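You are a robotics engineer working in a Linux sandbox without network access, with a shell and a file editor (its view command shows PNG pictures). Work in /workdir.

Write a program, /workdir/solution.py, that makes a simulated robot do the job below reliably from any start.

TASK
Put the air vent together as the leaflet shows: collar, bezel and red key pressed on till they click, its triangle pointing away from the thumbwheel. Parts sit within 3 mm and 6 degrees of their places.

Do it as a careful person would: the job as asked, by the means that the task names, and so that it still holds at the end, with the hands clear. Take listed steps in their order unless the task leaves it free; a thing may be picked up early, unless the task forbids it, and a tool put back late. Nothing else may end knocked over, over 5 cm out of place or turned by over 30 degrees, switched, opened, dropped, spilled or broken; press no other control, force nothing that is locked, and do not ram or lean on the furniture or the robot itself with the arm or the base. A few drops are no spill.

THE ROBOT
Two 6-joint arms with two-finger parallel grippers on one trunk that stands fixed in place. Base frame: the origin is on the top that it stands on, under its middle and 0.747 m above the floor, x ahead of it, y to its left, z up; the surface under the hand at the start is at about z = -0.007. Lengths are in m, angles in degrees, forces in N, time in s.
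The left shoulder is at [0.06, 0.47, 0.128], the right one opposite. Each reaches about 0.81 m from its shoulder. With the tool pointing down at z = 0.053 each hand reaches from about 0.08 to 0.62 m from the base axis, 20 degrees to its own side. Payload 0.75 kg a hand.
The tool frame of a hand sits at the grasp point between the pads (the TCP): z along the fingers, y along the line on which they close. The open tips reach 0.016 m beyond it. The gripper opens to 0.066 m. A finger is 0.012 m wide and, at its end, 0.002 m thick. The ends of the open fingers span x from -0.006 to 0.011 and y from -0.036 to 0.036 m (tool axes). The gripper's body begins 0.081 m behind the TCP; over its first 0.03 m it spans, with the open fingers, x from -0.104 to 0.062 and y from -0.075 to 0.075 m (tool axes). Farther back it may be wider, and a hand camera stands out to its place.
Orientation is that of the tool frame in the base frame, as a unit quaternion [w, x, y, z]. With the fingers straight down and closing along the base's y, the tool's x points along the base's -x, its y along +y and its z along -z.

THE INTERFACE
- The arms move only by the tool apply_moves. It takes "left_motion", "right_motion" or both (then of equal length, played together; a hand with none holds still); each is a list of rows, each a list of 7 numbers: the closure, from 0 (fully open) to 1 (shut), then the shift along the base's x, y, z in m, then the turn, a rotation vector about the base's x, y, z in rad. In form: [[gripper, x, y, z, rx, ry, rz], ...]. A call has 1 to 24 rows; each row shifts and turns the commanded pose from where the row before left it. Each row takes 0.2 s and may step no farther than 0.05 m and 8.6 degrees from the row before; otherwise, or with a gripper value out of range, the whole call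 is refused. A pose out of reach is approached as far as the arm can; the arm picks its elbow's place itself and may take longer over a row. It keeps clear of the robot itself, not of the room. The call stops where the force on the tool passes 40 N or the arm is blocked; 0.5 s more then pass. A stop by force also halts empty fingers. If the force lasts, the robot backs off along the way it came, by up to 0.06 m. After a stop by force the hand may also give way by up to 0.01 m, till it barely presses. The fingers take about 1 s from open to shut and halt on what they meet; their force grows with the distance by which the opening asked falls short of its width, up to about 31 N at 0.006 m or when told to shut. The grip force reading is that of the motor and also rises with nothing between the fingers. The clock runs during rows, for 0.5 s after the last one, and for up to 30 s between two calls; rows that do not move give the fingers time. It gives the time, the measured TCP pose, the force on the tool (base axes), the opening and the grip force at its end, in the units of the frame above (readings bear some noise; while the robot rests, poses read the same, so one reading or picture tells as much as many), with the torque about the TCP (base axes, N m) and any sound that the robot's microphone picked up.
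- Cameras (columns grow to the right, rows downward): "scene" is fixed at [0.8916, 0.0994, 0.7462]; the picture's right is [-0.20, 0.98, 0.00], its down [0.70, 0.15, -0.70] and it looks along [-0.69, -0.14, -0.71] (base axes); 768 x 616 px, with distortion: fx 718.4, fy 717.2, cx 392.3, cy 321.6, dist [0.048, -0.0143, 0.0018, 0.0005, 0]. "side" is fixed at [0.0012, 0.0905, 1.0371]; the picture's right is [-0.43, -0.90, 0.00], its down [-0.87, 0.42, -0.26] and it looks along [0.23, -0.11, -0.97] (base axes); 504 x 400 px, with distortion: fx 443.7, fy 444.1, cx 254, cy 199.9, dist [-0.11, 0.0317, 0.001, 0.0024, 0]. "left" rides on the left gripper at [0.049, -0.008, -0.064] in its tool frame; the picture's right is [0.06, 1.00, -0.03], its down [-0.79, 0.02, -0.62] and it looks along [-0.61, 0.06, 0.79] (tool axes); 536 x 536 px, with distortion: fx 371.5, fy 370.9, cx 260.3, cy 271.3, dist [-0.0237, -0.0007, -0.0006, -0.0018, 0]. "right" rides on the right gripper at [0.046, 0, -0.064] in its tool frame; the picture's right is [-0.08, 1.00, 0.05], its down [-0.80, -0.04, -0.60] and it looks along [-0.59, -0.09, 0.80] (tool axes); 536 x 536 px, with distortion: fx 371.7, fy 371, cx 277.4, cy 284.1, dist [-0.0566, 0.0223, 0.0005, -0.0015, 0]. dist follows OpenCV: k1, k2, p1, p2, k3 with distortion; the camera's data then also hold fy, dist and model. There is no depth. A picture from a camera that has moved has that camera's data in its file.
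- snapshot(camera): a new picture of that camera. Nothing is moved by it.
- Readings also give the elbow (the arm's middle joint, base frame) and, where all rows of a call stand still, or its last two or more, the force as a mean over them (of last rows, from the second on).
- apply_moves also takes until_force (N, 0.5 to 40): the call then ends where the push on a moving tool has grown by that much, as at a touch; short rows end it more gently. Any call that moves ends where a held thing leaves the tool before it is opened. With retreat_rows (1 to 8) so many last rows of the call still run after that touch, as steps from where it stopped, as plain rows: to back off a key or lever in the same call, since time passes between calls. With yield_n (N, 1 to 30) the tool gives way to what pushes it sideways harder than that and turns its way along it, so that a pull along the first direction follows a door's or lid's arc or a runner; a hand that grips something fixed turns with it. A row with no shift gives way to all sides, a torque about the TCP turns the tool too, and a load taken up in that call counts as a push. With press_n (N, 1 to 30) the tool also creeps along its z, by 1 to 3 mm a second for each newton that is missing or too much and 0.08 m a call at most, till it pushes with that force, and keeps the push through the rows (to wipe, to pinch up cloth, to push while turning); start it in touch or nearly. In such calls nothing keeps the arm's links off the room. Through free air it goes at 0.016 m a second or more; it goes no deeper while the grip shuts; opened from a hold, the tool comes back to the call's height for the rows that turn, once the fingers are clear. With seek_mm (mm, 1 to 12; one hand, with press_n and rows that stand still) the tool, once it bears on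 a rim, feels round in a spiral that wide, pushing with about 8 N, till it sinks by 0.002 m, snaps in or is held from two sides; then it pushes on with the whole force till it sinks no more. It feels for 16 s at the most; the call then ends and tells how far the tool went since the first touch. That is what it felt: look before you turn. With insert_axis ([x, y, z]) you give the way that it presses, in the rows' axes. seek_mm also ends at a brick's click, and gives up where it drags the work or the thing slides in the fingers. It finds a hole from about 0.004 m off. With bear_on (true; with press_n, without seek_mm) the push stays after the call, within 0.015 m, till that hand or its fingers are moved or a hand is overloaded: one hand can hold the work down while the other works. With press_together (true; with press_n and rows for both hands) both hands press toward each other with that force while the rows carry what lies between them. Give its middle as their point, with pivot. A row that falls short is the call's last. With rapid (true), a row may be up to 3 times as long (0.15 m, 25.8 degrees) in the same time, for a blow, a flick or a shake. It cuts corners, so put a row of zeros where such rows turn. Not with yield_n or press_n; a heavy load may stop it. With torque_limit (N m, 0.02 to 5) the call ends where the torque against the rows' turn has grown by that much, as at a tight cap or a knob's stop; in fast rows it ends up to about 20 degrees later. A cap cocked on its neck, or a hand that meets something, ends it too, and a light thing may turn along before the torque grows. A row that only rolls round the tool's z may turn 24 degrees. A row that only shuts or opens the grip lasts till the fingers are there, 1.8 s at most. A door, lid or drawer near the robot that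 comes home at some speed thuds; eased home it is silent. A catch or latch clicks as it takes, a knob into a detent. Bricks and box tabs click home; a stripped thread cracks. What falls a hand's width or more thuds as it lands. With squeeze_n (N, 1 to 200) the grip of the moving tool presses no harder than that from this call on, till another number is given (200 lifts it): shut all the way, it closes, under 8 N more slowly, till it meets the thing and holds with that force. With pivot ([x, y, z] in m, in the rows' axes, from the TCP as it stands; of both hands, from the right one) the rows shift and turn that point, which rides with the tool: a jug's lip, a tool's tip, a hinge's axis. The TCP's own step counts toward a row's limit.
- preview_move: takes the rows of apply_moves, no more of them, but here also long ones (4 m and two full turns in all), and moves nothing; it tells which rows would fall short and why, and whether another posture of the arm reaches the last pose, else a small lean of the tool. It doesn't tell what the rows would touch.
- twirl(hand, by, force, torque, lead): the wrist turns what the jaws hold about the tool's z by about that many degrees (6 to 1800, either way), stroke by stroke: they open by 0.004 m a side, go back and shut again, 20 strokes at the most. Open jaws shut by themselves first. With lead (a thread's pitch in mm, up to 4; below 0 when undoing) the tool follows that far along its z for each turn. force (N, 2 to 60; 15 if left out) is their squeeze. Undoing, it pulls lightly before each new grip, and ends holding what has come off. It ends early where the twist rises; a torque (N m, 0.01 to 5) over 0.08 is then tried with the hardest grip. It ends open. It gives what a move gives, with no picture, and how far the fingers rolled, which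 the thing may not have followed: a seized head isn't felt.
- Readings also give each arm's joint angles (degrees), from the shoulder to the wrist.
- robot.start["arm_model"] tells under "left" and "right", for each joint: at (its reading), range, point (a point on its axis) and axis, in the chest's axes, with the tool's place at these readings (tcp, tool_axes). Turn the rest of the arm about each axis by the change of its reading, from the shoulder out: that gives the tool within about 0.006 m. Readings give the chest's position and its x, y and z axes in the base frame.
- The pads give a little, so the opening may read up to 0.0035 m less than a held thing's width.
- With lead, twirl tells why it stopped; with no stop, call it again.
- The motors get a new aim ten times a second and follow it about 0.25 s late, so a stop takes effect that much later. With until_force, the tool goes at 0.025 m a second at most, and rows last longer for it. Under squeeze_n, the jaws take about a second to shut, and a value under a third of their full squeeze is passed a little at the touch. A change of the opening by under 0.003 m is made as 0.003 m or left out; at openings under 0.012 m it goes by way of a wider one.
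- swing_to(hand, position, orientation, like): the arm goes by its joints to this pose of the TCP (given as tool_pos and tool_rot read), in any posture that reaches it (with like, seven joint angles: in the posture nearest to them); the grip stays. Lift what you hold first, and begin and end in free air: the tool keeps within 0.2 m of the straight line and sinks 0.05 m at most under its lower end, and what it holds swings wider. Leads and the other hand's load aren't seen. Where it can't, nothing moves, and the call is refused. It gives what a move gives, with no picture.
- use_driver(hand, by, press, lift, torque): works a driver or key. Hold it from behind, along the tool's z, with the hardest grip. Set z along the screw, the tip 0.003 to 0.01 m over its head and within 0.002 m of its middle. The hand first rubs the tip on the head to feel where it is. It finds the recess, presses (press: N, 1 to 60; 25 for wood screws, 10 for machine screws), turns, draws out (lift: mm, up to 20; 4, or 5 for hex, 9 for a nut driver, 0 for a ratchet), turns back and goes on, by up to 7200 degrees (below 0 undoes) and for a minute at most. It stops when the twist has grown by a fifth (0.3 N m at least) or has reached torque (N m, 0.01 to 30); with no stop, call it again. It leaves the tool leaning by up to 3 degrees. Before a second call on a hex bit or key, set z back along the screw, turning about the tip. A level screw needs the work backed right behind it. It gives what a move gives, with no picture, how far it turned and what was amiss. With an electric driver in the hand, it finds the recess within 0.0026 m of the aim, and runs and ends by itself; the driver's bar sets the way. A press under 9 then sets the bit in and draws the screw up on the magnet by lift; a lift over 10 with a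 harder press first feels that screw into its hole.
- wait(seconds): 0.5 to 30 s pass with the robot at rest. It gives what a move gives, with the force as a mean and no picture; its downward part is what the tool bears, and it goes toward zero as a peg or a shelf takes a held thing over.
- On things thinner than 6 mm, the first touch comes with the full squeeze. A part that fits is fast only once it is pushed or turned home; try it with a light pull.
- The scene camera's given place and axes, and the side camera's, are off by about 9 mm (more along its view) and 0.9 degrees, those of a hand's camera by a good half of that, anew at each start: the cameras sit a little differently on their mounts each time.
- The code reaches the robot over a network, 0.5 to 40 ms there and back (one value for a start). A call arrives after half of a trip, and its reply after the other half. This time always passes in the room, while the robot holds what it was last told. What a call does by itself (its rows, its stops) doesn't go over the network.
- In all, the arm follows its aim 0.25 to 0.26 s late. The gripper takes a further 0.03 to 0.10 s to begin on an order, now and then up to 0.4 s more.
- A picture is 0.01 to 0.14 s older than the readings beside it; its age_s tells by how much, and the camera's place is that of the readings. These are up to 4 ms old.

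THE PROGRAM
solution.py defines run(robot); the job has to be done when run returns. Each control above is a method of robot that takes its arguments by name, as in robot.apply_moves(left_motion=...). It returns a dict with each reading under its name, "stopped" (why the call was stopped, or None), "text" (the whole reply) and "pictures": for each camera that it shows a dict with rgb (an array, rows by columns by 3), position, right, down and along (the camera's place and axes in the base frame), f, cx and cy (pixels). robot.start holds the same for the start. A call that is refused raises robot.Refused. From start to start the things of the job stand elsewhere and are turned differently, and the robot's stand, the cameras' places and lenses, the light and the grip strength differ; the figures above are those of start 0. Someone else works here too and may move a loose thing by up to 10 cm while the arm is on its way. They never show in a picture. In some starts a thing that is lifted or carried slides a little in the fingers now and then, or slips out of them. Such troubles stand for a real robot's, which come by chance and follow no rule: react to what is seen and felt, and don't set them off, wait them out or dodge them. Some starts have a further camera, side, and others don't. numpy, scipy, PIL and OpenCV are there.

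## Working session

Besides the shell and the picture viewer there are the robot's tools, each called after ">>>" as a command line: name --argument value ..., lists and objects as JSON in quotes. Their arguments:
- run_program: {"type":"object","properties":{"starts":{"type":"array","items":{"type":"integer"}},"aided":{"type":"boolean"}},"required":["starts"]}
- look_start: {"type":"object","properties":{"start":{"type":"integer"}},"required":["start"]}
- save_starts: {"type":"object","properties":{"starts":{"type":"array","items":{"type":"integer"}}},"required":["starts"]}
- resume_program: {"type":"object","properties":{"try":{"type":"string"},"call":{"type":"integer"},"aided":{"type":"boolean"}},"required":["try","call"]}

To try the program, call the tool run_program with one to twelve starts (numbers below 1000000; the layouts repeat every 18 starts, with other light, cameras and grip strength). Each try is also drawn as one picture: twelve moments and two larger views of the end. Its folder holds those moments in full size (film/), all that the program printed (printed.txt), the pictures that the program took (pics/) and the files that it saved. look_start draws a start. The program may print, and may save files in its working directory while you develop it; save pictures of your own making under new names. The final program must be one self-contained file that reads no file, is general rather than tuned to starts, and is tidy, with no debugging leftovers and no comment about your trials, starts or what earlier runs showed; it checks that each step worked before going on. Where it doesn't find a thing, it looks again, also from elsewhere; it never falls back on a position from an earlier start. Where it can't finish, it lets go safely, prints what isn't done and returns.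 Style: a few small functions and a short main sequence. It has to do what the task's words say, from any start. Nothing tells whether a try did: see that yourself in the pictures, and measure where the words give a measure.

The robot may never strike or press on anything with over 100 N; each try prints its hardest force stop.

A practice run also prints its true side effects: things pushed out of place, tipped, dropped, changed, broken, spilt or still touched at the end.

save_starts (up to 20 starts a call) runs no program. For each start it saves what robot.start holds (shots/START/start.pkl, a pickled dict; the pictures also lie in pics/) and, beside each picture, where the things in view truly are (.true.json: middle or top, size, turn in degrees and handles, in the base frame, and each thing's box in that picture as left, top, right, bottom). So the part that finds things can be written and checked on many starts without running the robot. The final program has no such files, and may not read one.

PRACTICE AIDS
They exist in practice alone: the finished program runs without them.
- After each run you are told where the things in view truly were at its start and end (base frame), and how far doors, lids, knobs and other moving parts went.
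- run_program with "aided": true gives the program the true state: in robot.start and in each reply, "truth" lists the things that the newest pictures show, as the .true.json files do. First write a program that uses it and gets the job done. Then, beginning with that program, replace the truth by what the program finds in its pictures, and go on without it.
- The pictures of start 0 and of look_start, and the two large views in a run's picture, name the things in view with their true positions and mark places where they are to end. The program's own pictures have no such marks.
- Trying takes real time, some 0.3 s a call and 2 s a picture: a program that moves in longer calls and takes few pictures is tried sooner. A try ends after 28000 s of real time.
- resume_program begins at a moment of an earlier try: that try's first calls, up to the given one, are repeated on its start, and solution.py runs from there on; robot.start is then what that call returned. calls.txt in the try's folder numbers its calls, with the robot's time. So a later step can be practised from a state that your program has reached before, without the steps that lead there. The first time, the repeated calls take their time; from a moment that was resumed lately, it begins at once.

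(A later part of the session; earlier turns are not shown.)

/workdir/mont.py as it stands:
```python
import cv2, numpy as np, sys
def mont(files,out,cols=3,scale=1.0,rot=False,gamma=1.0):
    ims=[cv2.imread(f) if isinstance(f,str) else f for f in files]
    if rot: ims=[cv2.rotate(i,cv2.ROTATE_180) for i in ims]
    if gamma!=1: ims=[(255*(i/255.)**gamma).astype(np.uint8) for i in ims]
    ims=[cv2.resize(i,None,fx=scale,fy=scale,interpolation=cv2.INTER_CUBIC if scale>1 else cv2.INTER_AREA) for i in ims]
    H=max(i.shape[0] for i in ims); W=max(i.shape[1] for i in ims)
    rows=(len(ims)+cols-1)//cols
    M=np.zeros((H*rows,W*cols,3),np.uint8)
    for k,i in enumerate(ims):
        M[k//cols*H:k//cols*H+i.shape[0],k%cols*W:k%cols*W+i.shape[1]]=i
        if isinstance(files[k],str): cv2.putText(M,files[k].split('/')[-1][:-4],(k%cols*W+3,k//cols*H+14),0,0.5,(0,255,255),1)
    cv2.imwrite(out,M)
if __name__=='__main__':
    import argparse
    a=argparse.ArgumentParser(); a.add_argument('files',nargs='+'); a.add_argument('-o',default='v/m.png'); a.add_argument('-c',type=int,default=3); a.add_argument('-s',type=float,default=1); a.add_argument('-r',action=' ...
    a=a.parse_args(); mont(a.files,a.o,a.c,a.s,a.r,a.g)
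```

View /workdir/v/m.png

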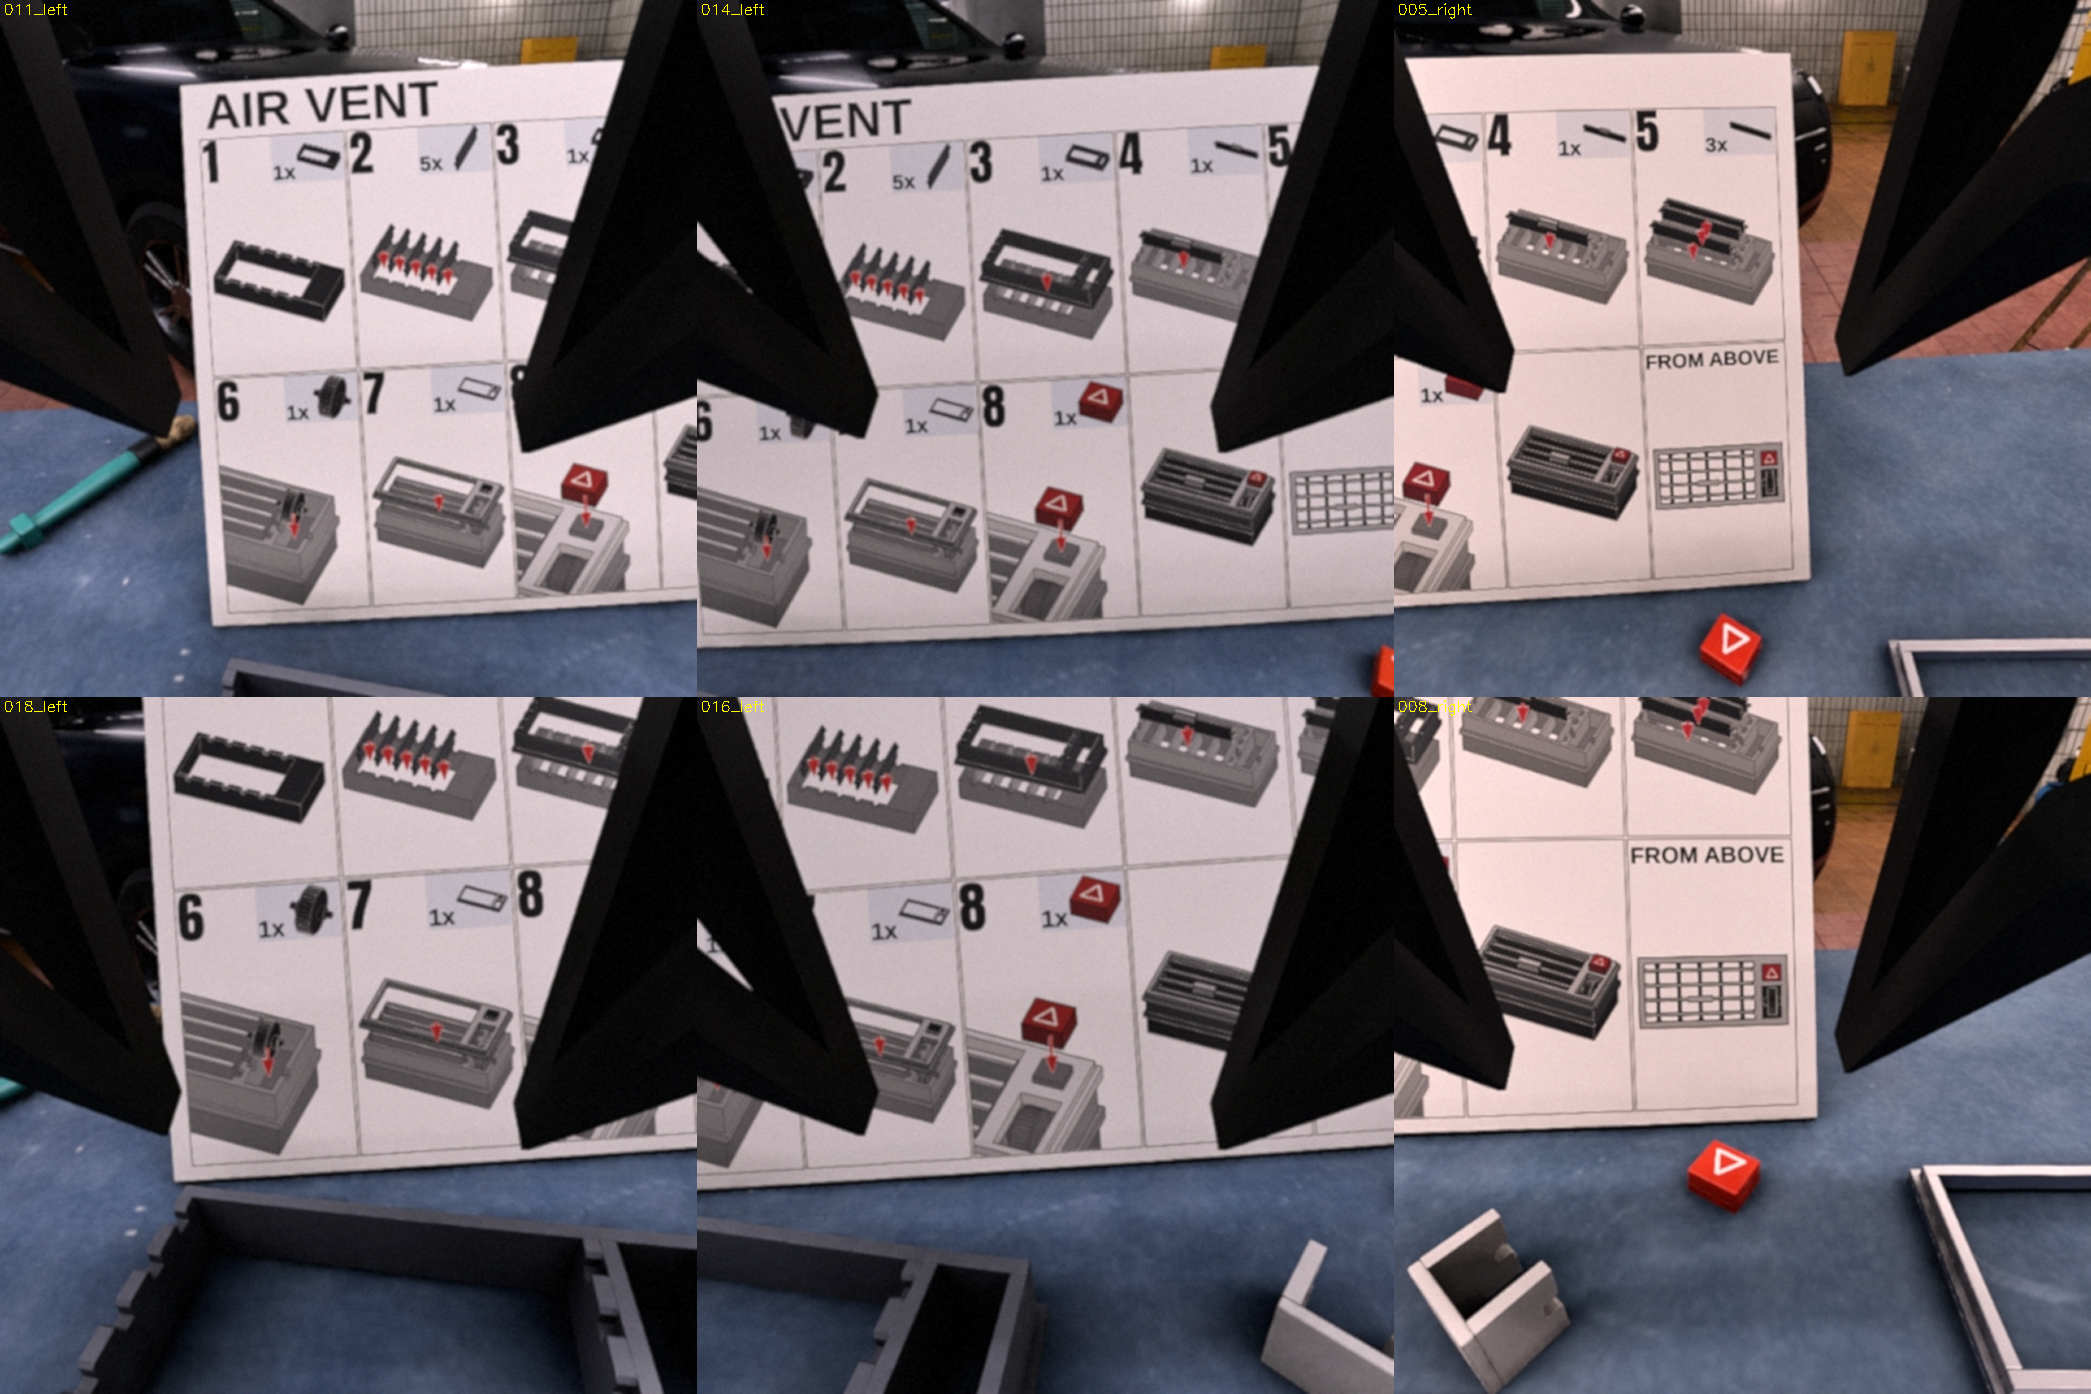

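```bash
cd /workdir; python3 mont.py $(for i in $(seq 0 17); do echo shots/$i/pics/000_left.png shots/$i/pics/000_right.png; done) -r -s 0.55 -c 6; for i in $(seq 0 17); do ls shots/$i/pics | grep -c side; done | tr '\n' ' '; python3 -c "
import pickle, numpy as np
from scipy.spatial.transform import Rotation as Rot
np.set_printoptions(precision=3,suppress=True,linewidth=200)
for i in range(18):
    d=pickle.load(open(f'shots/{i}/start.pkl','rb'))
    for h in('left','right'):
        q=d[h+'_tool_rot'];R=Rot.from_quat([*q[1:],q[0]]).as_matrix();c=d['pictures'][h]
        print(i,h,d[h+'_tool_pos'],R.T@(c['position']-d[h+'_tool_pos']),R.T@c['right'],R.T@c['along'],c['f'],c['cx'],c['cy'],c['rgb'].shape)
    for k in('scene','side'):
        if k in d['pictures']: c=d['pictures'][k]; print('    ',k,c['position'],c['along'],c['f'],c['rgb'].shape,c['model'])
"
```

```text
3 3 3 3 3 3 3 3 3 3 3 3 3 3 3 3 3 3 0 left [0.3336, 0.1137, 0.2222] [ 0.049 -0.007 -0.064] [ 0.055  0.998 -0.033] [-0.612  0.06   0.788] 371.5 260.3 271.3 (536, 536, 3)
0 right [0.3317, -0.119, 0.2597] [ 0.046 -0.    -0.063] [-0.085  0.995  0.048] [-0.593 -0.089  0.8  ] 371.7 277.4 284.1 (536, 536, 3)
     scene [0.892 0.099 0.746] [-0.685 -0.143 -0.714] 718.4 (616, 768, 3) radial
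     side [0.001 0.09  1.037] [ 0.233 -0.112 -0.966] 443.7 (400, 504, 3) radial
1 left [0.3175, 0.1536, 0.2445] [ 0.051 -0.005 -0.069] [0.125 0.991 0.041] [-0.504  0.027  0.864] 333.4 263.1 268.2 (536, 536, 3)
1 right [0.3358, -0.1067, 0.2203] [ 0.053 -0.    -0.066] [-0.055  0.995  0.086] [-0.505 -0.102  0.857] 386.1 268.8 282.3 (536, 536, 3)
     scene [ 0.487 -0.773  0.696] [-0.337  0.687 -0.644] 659.9 (616, 768, 3) radial
     side [-0.668  0.713  0.885] [ 0.595 -0.557 -0.58 ] 498.7 (400, 504, 3) radial
2 left [0.3362, 0.1054, 0.2232] [ 0.057 -0.008 -0.068] [ 0.126  0.991 -0.038] [-0.543  0.101  0.834] 350.4 262.3 263.4 (536, 536, 3)
2 right [0.395, -0.4711, 0.2164] [ 0.048 -0.004 -0.068] [-0.024  0.994  0.108] [-0.562 -0.102  0.821] 373.8 261.8 282.1 (536, 536, 3)
     scene [-0.239 -0.514  0.885] [ 0.426  0.481 -0.766] 799.2 (616, 768, 3) radial
     side [-0.178  0.656  1.15 ] [ 0.27  -0.572 -0.774] 524.2 (400, 504, 3) radial
3 left [0.3075, 0.1728, 0.2742] [ 0.049 -0.002 -0.069] [0.034 0.998 0.051] [-0.584 -0.021  0.811] 398.2 254.6 251.9 (536, 536, 3)
3 right [0.3375, -0.1006, 0.224] [ 0.053  0.009 -0.066] [-0.102  0.993  0.053] [-0.602 -0.103  0.792] 350.3 274.8 255.7 (536, 536, 3)
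     scene [-0.382  0.453  1.217] [ 0.425 -0.29  -0.857] 854.3 (616, 768, 3) radial
     side [ 0.877 -0.265  0.74 ] [-0.67   0.276 -0.689] 393.8 (400, 504, 3) radial
4 left [0.3952, 0.4693, 0.2346] [ 0.054  0.003 -0.068] [0.078 0.992 0.101] [-0.647 -0.026  0.762] 378.7 254.7 273.2 (536, 536, 3)
4 right [0.3008, -0.3454, 0.2402] [ 0.048  0.005 -0.066] [-0.009  0.996  0.089] [-0.567 -0.078  0.82 ] 335.7 262.0 264.3 (536, 536, 3)
     scene [-0.21   0.546  0.899] [ 0.464 -0.427 -0.776] 731.0 (616, 768, 3) radial
     side [-0.16  -0.48   0.908] [ 0.289  0.504 -0.814] 345.9 (400, 504, 3) radial
5 left [0.2881, -0.0027, 0.2192] [ 0.05  -0.008 -0.068] [0.109 0.994 0.006] [-0.599  0.061  0.799] 340.9 265.4 266.5 (536, 536, 3)
5 right [0.3185, -0.3668, 0.3085] [ 0.045  0.003 -0.066] [-0.035  0.998  0.059] [-0.637 -0.068  0.768] 386.1 265.3 278.2 (536, 536, 3)
     scene [-0.207 -0.442  0.903] [ 0.402  0.312 -0.861] 789.5 (616, 768, 3) radial
     side [-0.038  0.489  0.903] [ 0.192 -0.521 -0.832] 439.2 (400, 504, 3) radial
6 left [0.3195, 0.1492, 0.219] [ 0.051  0.001 -0.065] [ 0.004  0.998 -0.058] [-0.623  0.048  0.78 ] 349.8 277.1 262.0 (536, 536, 3)
6 right [0.3128, -0.1624, 0.2199] [ 0.05   0.009 -0.068] [-0.038  0.998 -0.045] [-0.523  0.018  0.852] 329.9 276.8 262.8 (536, 536, 3)
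     scene [ 0.931 -0.197  0.692] [-0.723  0.136 -0.677] 739.7 (616, 768, 3) radial
     side [-0.354 -1.024  1.349] [ 0.374  0.561 -0.739] 524.2 (400, 504, 3) radial
7 left [0.3333, 0.1139, 0.222] [ 0.053 -0.002 -0.068] [-0.01   0.998 -0.059] [-0.641  0.039  0.767] 329.5 270.6 256.5 (536, 536, 3)
7 right [0.312, -0.1643, 0.2464] [ 0.051  0.004 -0.063] [-0.038  0.994  0.097] [-0.639 -0.099  0.763] 317.3 267.8 279.4 (536, 536, 3)
     scene [-0.429  0.564  0.652] [ 0.594 -0.565 -0.572] 829.3 (616, 768, 3) radial
     side [-0.212 -0.034  1.433] [ 0.279 -0.001 -0.96 ] 513.8 (400, 504, 3) radial
8 left [0.355, 0.2197, 0.2223] [ 0.054  0.004 -0.067] [ 0.03   0.999 -0.022] [-0.607  0.036  0.794] 363.4 273.1 264.6 (536, 536, 3)
8 right [0.2818, -0.0613, 0.2559] [ 0.054 -0.002 -0.068] [-0.024  0.997  0.071] [-0.598 -0.071  0.798] 380.6 268.2 268.7 (536, 536, 3)
     scene [-0.574  0.536  1.097] [ 0.559 -0.425 -0.711] 854.3 (616, 768, 3) radial
     side [-0.187 -1.315  1.369] [ 0.262  0.681 -0.684] 503.7 (400, 504, 3) radial
9 left [0.3408, 0.2418, 0.2479] [ 0.049 -0.006 -0.068] [ 0.098  0.995 -0.022] [-0.549  0.072  0.833] 394.4 263.4 266.5 (536, 536, 3)
9 right [0.3509, -0.0376, 0.2236] [ 0.047  0.    -0.066] [0.047 0.999 0.011] [-0.53   0.016  0.848] 341.0 259.0 267.9 (536, 536, 3)
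     scene [-0.219 -0.499  0.888] [ 0.352  0.488 -0.798] 699.0 (616, 768, 3) radial
     side [-0.324  0.297  0.888] [ 0.418 -0.325 -0.848] 443.4 (400, 504, 3) radial
10 left [0.4075, 0.3269, 0.219] [ 0.055  0.003 -0.066] [ 0.112  0.993 -0.043] [-0.508  0.094  0.856] 353.8 274.4 282.7 (536, 536, 3)
10 right [0.3491, -0.0545, 0.2172] [ 0.048  0.007 -0.069] [-0.025  1.     0.01 ] [-0.605 -0.023  0.796] 375.9 272.1 273.4 (536, 536, 3)
     scene [-0.301  0.552  0.824] [ 0.479 -0.518 -0.709] 767.7 (616, 768, 3) radial
     side [-0.686  0.98   1.306] [ 0.516 -0.518 -0.682] 498.7 (400, 504, 3) radial
11 left [0.2689, 0.2295, 0.313] [ 0.055 -0.002 -0.068] [ 0.11   0.994 -0.026] [-0.582  0.086  0.809] 338.7 263.3 272.6 (536, 536, 3)
11 right [0.3482, -0.0565, 0.2235] [ 0.052  0.001 -0.065] [-0.056  0.994  0.09 ] [-0.611 -0.106  0.784] 339.5 260.9 264.2 (536, 536, 3)
     scene [-0.334  0.567  0.743] [ 0.498 -0.592 -0.633] 854.3 (616, 768, 3) radial
     side [-1.032  1.299  1.477] [ 0.554 -0.573 -0.605] 498.7 (400, 504, 3) radial
12 left [0.4067, 0.3532, 0.2395] [ 0.052 -0.003 -0.065] [0.129 0.991 0.019] [-0.601  0.063  0.796] 373.4 273.1 278.8 (536, 536, 3)
12 right [0.2885, -0.0008, 0.2169] [ 0.055  0.004 -0.068] [-0.04   0.999  0.036] [-0.61  -0.053  0.791] 366.7 284.1 269.3 (536, 536, 3)
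     scene [-0.598  0.703  0.818] [ 0.602 -0.567 -0.563] 845.9 (616, 768, 3) radial
     side [ 1.114 -0.419  1.03 ] [-0.62   0.293 -0.728] 488.9 (400, 504, 3) radial
13 left [0.2801, 0.2162, 0.2946] [ 0.05  -0.002 -0.067] [0.04  0.998 0.04 ] [-0.635 -0.006  0.773] 363.0 259.5 253.2 (536, 536, 3)
13 right [0.3404, -0.0917, 0.2445] [ 0.053 -0.003 -0.064] [-0.103  0.995  0.019] [-0.59  -0.076  0.804] 318.3 265.2 271.3 (536, 536, 3)
     scene [-0.29  -0.736  1.244] [ 0.378  0.492 -0.784] 837.5 (616, 768, 3) radial
     side [0.924 0.048 0.877] [-0.649 -0.155 -0.745] 453.6 (400, 504, 3) radial
14 left [0.2925, 0.1992, 0.3027] [ 0.055  0.    -0.068] [ 0.034  0.999 -0.033] [-0.549  0.046  0.834] 373.1 284.1 262.4 (536, 536, 3)
14 right [0.3315, -0.1193, 0.2274] [ 0.048  0.004 -0.067] [-0.073  0.995  0.067] [-0.593 -0.097  0.799] 330.9 278.1 276.0 (536, 536, 3)
     scene [-0.311 -0.634  0.665] [ 0.538  0.623 -0.569] 720.9 (616, 768, 3) radial
     side [-0.653 -1.051  1.202] [ 0.505  0.594 -0.626] 493.8 (400, 504, 3) radial
15 left [0.3373, 0.1006, 0.2247] [ 0.049 -0.005 -0.067] [0.129 0.99  0.064] [-0.619  0.03   0.785] 373.3 273.6 268.4 (536, 536, 3)
15 right [0.3214, -0.2669, 0.226] [ 0.044  0.    -0.064] [-0.153  0.988 -0.022] [-0.567 -0.07   0.821] 402.8 261.3 272.3 (536, 536, 3)
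     scene [-0.322  0.475  0.735] [ 0.498 -0.529 -0.687] 730.5 (616, 768, 3) radial
     side [-0.206 -0.914  0.989] [ 0.275  0.671 -0.688] 513.8 (400, 504, 3) radial
16 left [0.3367, 0.1006, 0.2198] [ 0.047  0.001 -0.067] [0.095 0.993 0.069] [-0.62   0.005  0.785] 403.1 272.9 284.1 (536, 536, 3)
16 right [0.2645, -0.1155, 0.2793] [ 0.052  0.002 -0.064] [-0.097  0.993 -0.061] [-0.619 -0.012  0.785] 356.8 266.6 251.9 (536, 536, 3)
     scene [ 0.16  -0.753  0.714] [ 0.046  0.734 -0.677] 717.2 (616, 768, 3) radial
     side [0.84  0.137 0.762] [-0.63  -0.205 -0.75 ] 409.6 (400, 504, 3) radial
17 left [0.2883, 0.0032, 0.2216] [ 0.052 -0.006 -0.065] [-0.021  1.    -0.007] [-0.625 -0.008  0.78 ] 397.8 280.6 264.0 (536, 536, 3)
17 right [0.3198, -0.3703, 0.2587] [ 0.047 -0.001 -0.064] [-0.158  0.986 -0.043] [-0.63  -0.067  0.774] 358.1 282.2 284.1 (536, 536, 3)
     scene [-0.353  0.648  1.066] [ 0.397 -0.571 -0.719] 829.2 (616, 768, 3) radial
     side [ 0.735 -0.112  0.878] [-0.556  0.065 -0.828] 424.9 (400, 504, 3) radial
```

View /workdir/v/m.png

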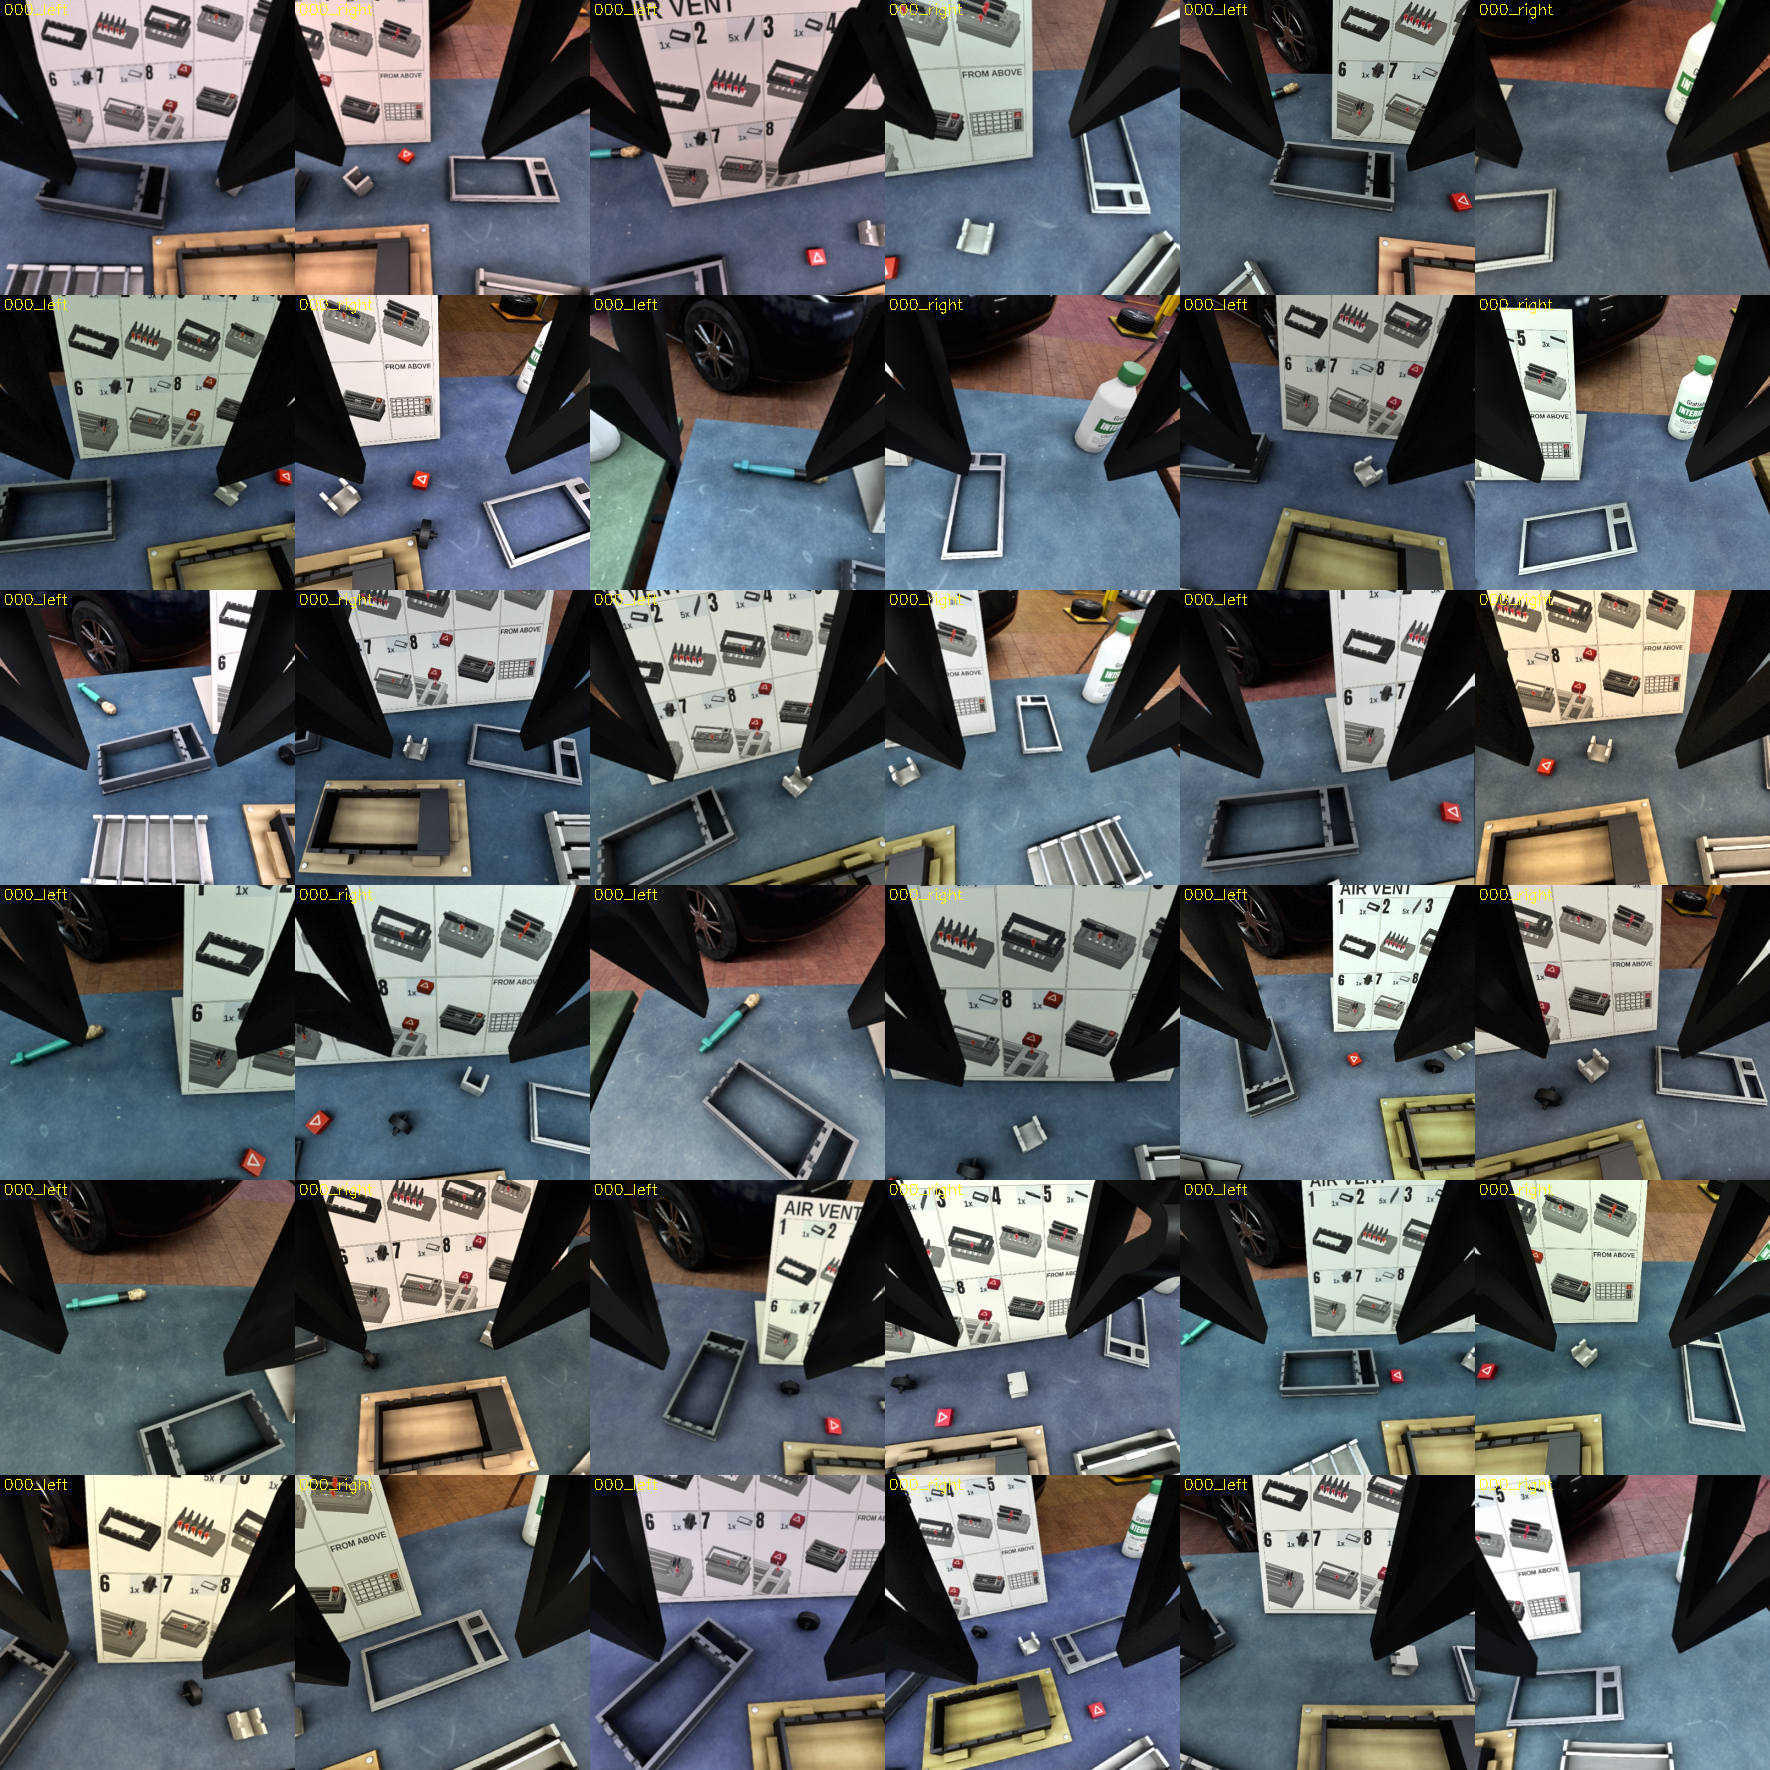

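```bash
cd /workdir; cat > ex_lib.py <<'EOF'
import numpy as np, pickle, time
from scipy.spatial.transform import Rotation as Rot
def quat2R(q): return Rot.from_quat([q[1],q[2],q[3],q[0]]).as_matrix()
DOWN=np.diag([-1.,1,-1])
def ori(yaw,pitch=0,roll=0):
    return Rot.from_euler('ZYX',[yaw,pitch,roll],degrees=True).as_matrix()@DOWN
LOG=[]
class X:
    def __init__(s,robot):
        s.r=robot; st=robot.start; s.last=st
        s.cmd={h:(np.array(st[h+'_tool_pos']),quat2R(st[h+'_tool_rot'])) for h in('left','right')}
        s.g={'left':0,'right':0}
    def go(s,h,p,R,g=None,step=0.03,hold=0,**kw):
        if g is not None: s.g[h]=g
        p=np.array(p,float)
        p0,R0=s.cmd[h]; d=p-p0; r=Rot.from_matrix(R@R0.T).as_rotvec()
        n=int(max(1,np.ceil(np.linalg.norm(d)/step),np.ceil(np.linalg.norm(r)/0.13)))
        rows=[[s.g[h],*(d/n),*(r/n)]]*n+[[s.g[h],0,0,0,0,0,0]]*hold
        for i in range(0,len(rows),24):
            o=s.r.apply_moves(**{h+'_motion':rows[i:i+24]},**kw)
        s.cmd[h]=(p,R); s.last=o
        print('GO',h,np.round(p,4),'err',np.round(1000*(np.array(o[h+'_tool_pos'])-p),1),np.round(np.degrees(Rot.from_matrix(quat2R(o[h+'_tool_rot'])@R.T).as_rotvec()),2),o[h+'_force'],o[h+'_gripper_width'],o['stopped'])
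        return o
    def snap(s,c,tag=''):
        o=s.r.snapshot(camera=c); LOG.append(dict(cam=c,tag=tag,pic=o['pictures'][c],truth=o.get('truth'),read={k:v for k,v in s.last.items() if k not in('pictures','truth')})); return o
    def view(s,h,target,yaw,pitch,dist,tag,roll=0,up=0.25):
        R=ori(yaw,pitch,roll); a=np.array([-0.6,0,0.8])+up*np.array([0.8,0,0.6]); a/=np.linalg.norm(a)
        cam=np.array(target)-dist*(R@a); p=cam-R@np.array([0.05,0,-0.066])
        if p[2]<0.07: print('low',p); p[2]=0.07
        s.go(h,p,R,hold=2); s.snap(h,tag)
    def save(s): pickle.dump(LOG,open('log.pkl','wb'))
EOF
cat ex_lib.py - > solution.py <<'EOF'
def run(robot):
    x=X(robot)
    x.go('left',[0.25,0.35,0.22],ori(0))
    H=np.array([0.3,-0.069,0.034])
    for yaw,pitch,d,dy in [(0,25,0.2,0),(0,25,0.14,0.04),(0,25,0.14,-0.05),(0,-10,0.17,0),(0,-25,0.19,0.02),(45,0,0.18,0),(90,0,0.18,0),(90,20,0.16,0),(135,0,0.18,0),(90,-20,0.2,-0.03)]:
        x.view('right',H+[0,dy,0],yaw,pitch,d,'housing')
    S=np.array([0.235,-0.369,0.025])
    for yaw,pitch,d,dy in [(0,25,0.22,0),(0,25,0.15,0.05),(0,0,0.15,-0.05),(45,0,0.18,0),(90,0,0.15,0.05),(90,20,0.15,-0.06),(90,-15,0.15,-0.06),(135,0,0.18,0)]:
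        x.view('right',S+[0,dy,0],yaw,pitch,d,'slats')
    B=np.array([0.404,-0.296,0.009])
    for yaw,pitch,d,dy in [(90,20,0.18,0),(90,-15,0.17,-0.06),(45,0,0.16,0),(0,25,0.19,0),(0,25,0.14,-0.06),(0,-25,0.19,-0.03),(0,0,0.15,0.06),(-45,0,0.18,0)]:
        x.view('right',B+[0,dy,0],yaw,pitch,d,'bezel')
    W=np.array([0.444,-0.048,0.01])
    for yaw,pitch,d in [(20,10,0.14),(20,-20,0.15),(65,-10,0.15),(110,-10,0.15)]:
        x.view('right',W,yaw,pitch,d,'wheel',up=0.1)
    x.go('right',[0.25,-0.35,0.22],ori(0))
    V=np.array([0.312,0.181,0.025])
    for yaw,pitch,d,dy in [(0,25,0.2,0),(0,25,0.14,0.04),(0,-20,0.17,0.0),(-45,0,0.17,0),(-90,0,0.15,0.05),(-90,20,0.17,0),(-135,0,0.18,0)]:
        x.view('left',V+[0,dy,0],yaw,pitch,d,'vanes')
    C=np.array([0.456,0.175,0.026])
    for yaw,pitch,d,dy in [(-78,20,0.19,0),(-78,0,0.15,-0.06),(-78,-20,0.16,0.08),(-45,0,0.17,0),(12,25,0.2,0),(12,25,0.14,-0.06),(12,25,0.14,0.07),(12,-25,0.19,0),(55,0,0.17,0)]:
        x.view('left',C+[-0.2*dy,dy,0],yaw,pitch,d,'collar')
    x.go('left',[0.25,0.25,0.2],ori(-45))
    K=np.array([0.082,0.121,0.003])
    for yaw,pitch,d in [(-90,25,0.14),(-90,-20,0.15)]:
        x.view('left',K,yaw,pitch,d,'key',up=0.1)
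    x.go('left',[0.25,0.35,0.22],ori(0))
    x.snap('scene'); x.snap('side')
    for l in LOG: l['pic']=dict(l['pic']); l['pic'].pop('rgb')
    x.save()
EOF
```

```text
(no output)
```

>>> run_program --starts '[6]' --aided true

```text
start 6: the program ran to its end; ended at 113 s after 102 calls; force stops 0; side effects: none; picture: runs/004_start6/film.png
truly, at the start (base frame, m): short vane middle [0.315, 0.244, 0.011], turned 178.0 degrees; short vane middle [0.313, 0.212, 0.011], turned 178.0 degrees; short vane middle [0.312, 0.181, 0.011], turned 178.0 degrees; short vane middle [0.311, 0.149, 0.011], turned 178.0 degrees; short vane middle [0.31, 0.117, 0.011], turned 178.0 degrees; long slat middle [0.278, -0.373, 0.011], turned -95.0 degrees; tabbed slat middle [0.189, -0.365, 0.014], turned 85.0 degrees; long slat middle [0.248, -0.37, 0.011], turned 85.0 degrees; long slat middle [0.219, -0.368, 0.011], turned -95.0 degrees; thumbwheel middle [0.444, -0.048, 0.007], turned -70.0 degrees; vent collar middle [0.456, 0.175, 0.008], turned -78.0 degrees; vent bezel middle [0.404, -0.296, 0.0], turned -106.0 degrees; hazard key middle [0.082, 0.121, -0.003], turned -32.0 degrees; vent housing middle [0.3, -0.069, 0.016], turned -92.0 degrees; vane stand middle [0.312, 0.181, 0.004], turned -2.0 degrees; wheel stand middle [0.419, -0.11, 0.004], turned -104.0 degrees
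truly, at the end (base frame, m): short vane middle [0.315, 0.244, 0.011], turned 178.0 degrees; short vane middle [0.313, 0.212, 0.011], turned 178.0 degrees; short vane middle [0.312, 0.181, 0.011], turned 178.0 degrees; short vane middle [0.311, 0.149, 0.011], turned 178.0 degrees; short vane middle [0.31, 0.117, 0.011], turned 178.0 degrees; long slat middle [0.278, -0.373, 0.011], turned -95.0 degrees; tabbed slat middle [0.189, -0.365, 0.014], turned 85.0 degrees; long slat middle [0.248, -0.37, 0.011], turned 85.0 degrees; long slat middle [0.219, -0.368, 0.011], turned -95.0 degrees; thumbwheel middle [0.444, -0.048, 0.007], turned -70.0 degrees; vent collar middle [0.456, 0.175, 0.008], turned -78.0 degrees; vent bezel middle [0.404, -0.296, 0.0], turned -106.0 degrees; hazard key middle [0.082, 0.121, -0.003], turned -32.0 degrees; slat stand middle [0.234, -0.369, 0.004], turned -95.0 degrees; vent housing middle [0.3, -0.069, 0.016], turned -92.0 degrees; wheel stand middle [0.419, -0.11, 0.004], turned -104.0 degrees
793118 -0.08245969  0.06661748]
GO right [ 0.4279 -0.0825  0.07  ] err [-2.9 -2.3 -0.7] [0.16 0.85 0.06] [-10.0, -10.2, -0.1] 0.0659 None
low [ 0.45700431 -0.08372905  0.06661748]
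GO right [ 0.457  -0.0837  0.07  ] err [-1.5 -2.1 -1.2] [-0.21  1.5   0.  ] [-14.2, -11.6, -1.7] 0.0659 None
GO right [ 0.25 -0.35  0.22] err [ 2.   1.7 -0.3] [ 0.69 -0.23  0.46] [6.2, 4.8, 2.4] 0.0659 None
GO left [0.337  0.181  0.1439] err [-2.8  5.   2.4] [ 0.07 -0.18  0.34] [-9.7, 9.3, -3.3] 0.0659 None
GO left [0.3347 0.221  0.084 ] err [-1.3  2.  -3.2] [0.24 0.54 0.53] [10.2, -7.1, 0.7] 0.0659 None
GO left [0.266  0.181  0.1047] err [-1.5  2.5 -2.2] [0.34 0.08 0.06] [5.0, -10.1, 0.6] 0.0659 None
GO left [0.3007 0.1923 0.1157] err [-4.2  2.3  1.3] [-0.42  0.79 -0.18] [-8.4, 8.2, -2.3] 0.0659 None
GO left [0.312  0.2392 0.0972] err [-1.3  0.2  0.2] [0.32 1.78 0.16] [9.0, -8.1, -0.4] 0.0659 None
GO left [0.312  0.165  0.1157] err [-2.2  3.2 -0.5] [-0.05  1.53  0.19] [-5.6, 10.1, -2.1] 0.0659 None
GO left [0.326  0.195  0.1249] err [-0.9  0.4 -2.9] [1.74 2.09 0.43] [10.4, -10.4, 0.2] 0.0659 None
GO left [0.4591 0.1603 0.1366] err [-3.3  0.6  0.7] [-0.12  1.74  0.09] [-12.5, 10.2, -3.7] 0.0659 None
GO left [0.4663 0.123  0.0982] err [ -3.4   0.4 -13.3] [0.73 2.36 0.34] [19.4, -16.3, 0.2] 0.0659 None
GO left [0.4318 0.2934 0.0984] err [-2.1  0.1 -3.5] [-0.22  2.25 -0.11] [13.4, -3.9, -1.2] 0.0659 None
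GO left [0.4447 0.1863 0.1167] err [-4.3  2.8 -1.2] [-0.58  0.99 -0.28] [-12.8, 8.7, -3.5] 0.0659 None
GO left [0.4804 0.1802 0.1449] err [-1.4  0.3 -0.9] [ 0.06 -0.02  0.45] [-18.1, 9.5, -4.3] 0.0659 None
GO left [0.4902 0.1197 0.085 ] err [-2.4 49.3 48. ] [-1.32 -1.77  1.4 ] [-10.6, 3.0, -6.2] 0.0659 None
GO left [0.4642 0.2497 0.085 ] err [-9.9 53.5 44.6] [-0.    1.28  0.79] [18.9, -5.4, 0.7] 0.0659 None
GO left [0.3899 0.1609 0.1149] err [-10.6  52.6  48.4] [0.58 0.45 0.01] [9.1, -10.6, 2.8] 0.0659 None
GO left [0.4468 0.1619 0.1167] err [-12.6  53.9  50.5] [ 0.72 -0.14  0.03] [-10.9, 7.4, -3.8] 0.0659 None
GO left [0.25 0.25 0.2 ] err [-8.  52.  56.6] [-0.49  0.33  0.84] [7.1, -5.8, 3.6] 0.0659 None
low [0.082      0.11859847 0.06124461]
GO left [0.082  0.1186 0.07  ] err [-10.3  56.2  55.1] [0.08 0.57 0.79] [-1.0, 10.9, -3.2] 0.0659 None
low [0.082      0.16827595 0.05215487]
GO left [0.082  0.1683 0.07  ] err [-12.4  54.1  56.1] [ 0.13  0.62 -0.19] [-0.5, -7.4, 3.6] 0.0659 None
GO left [0.25 0.35 0.22] err [-14.1  53.5  51.1] [-0.92  0.   -0.46] [-4.0, 1.1, -8.1] 0.0659 None
```

>>> save_starts --starts '[18,19,20,21,22,23,24,25,26,27,28,29,30,31,32,33,34,35]'

```text
shots/18: start.pkl, pics/000_scene.true.json, pics/000_right.true.json, pics/000_left.true.json, pics/000_side.true.json
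shots/19: start.pkl, pics/000_scene.true.json, pics/000_right.true.json, pics/000_left.true.json, pics/000_side.true.json
shots/20: start.pkl, pics/000_scene.true.json, pics/000_right.true.json, pics/000_left.true.json, pics/000_side.true.json
shots/21: start.pkl, pics/000_scene.true.json, pics/000_right.true.json, pics/000_left.true.json, pics/000_side.true.json
shots/22: start.pkl, pics/000_scene.true.json, pics/000_right.true.json, pics/000_left.true.json, pics/000_side.true.json
shots/23: start.pkl, pics/000_scene.true.json, pics/000_right.true.json, pics/000_left.true.json, pics/000_side.true.json
shots/24: start.pkl, pics/000_scene.true.json, pics/000_right.true.json, pics/000_left.true.json, pics/000_side.true.json
shots/25: start.pkl, pics/000_scene.true.json, pics/000_right.true.json, pics/000_left.true.json, pics/000_side.true.json
shots/26: start.pkl, pics/000_scene.true.json, pics/000_right.true.json, pics/000_left.true.json, pics/000_side.true.json
shots/27: start.pkl, pics/000_scene.true.json, pics/000_right.true.json, pics/000_left.true.json, pics/000_side.true.json
shots/28: start.pkl, pics/000_scene.true.json, pics/000_right.true.json, pics/000_left.true.json, pics/000_side.true.json
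shots/29: start.pkl, pics/000_scene.true.json, pics/000_right.true.json, pics/000_left.true.json, pics/000_side.true.json
shots/30: start.pkl, pics/000_scene.true.json, pics/000_right.true.json, pics/000_left.true.json, pics/000_side.true.json
shots/31: start.pkl, pics/000_scene.true.json, pics/000_right.true.json, pics/000_left.true.json, pics/000_side.true.json
shots/32: start.pkl, pics/000_scene.true.json, pics/000_right.true.json, pics/000_left.true.json, pics/000_side.true.json
shots/33: start.pkl, pics/000_scene.true.json, pics/000_right.true.json, pics/000_left.true.json, pics/000_side.true.json
shots/34: start.pkl, pics/000_scene.true.json, pics/000_right.true.json, pics/000_left.true.json, pics/000_side.true.json
shots/35: start.pkl, pics/000_scene.true.json, pics/000_right.true.json, pics/000_left.true.json, pics/000_side.true.json
```

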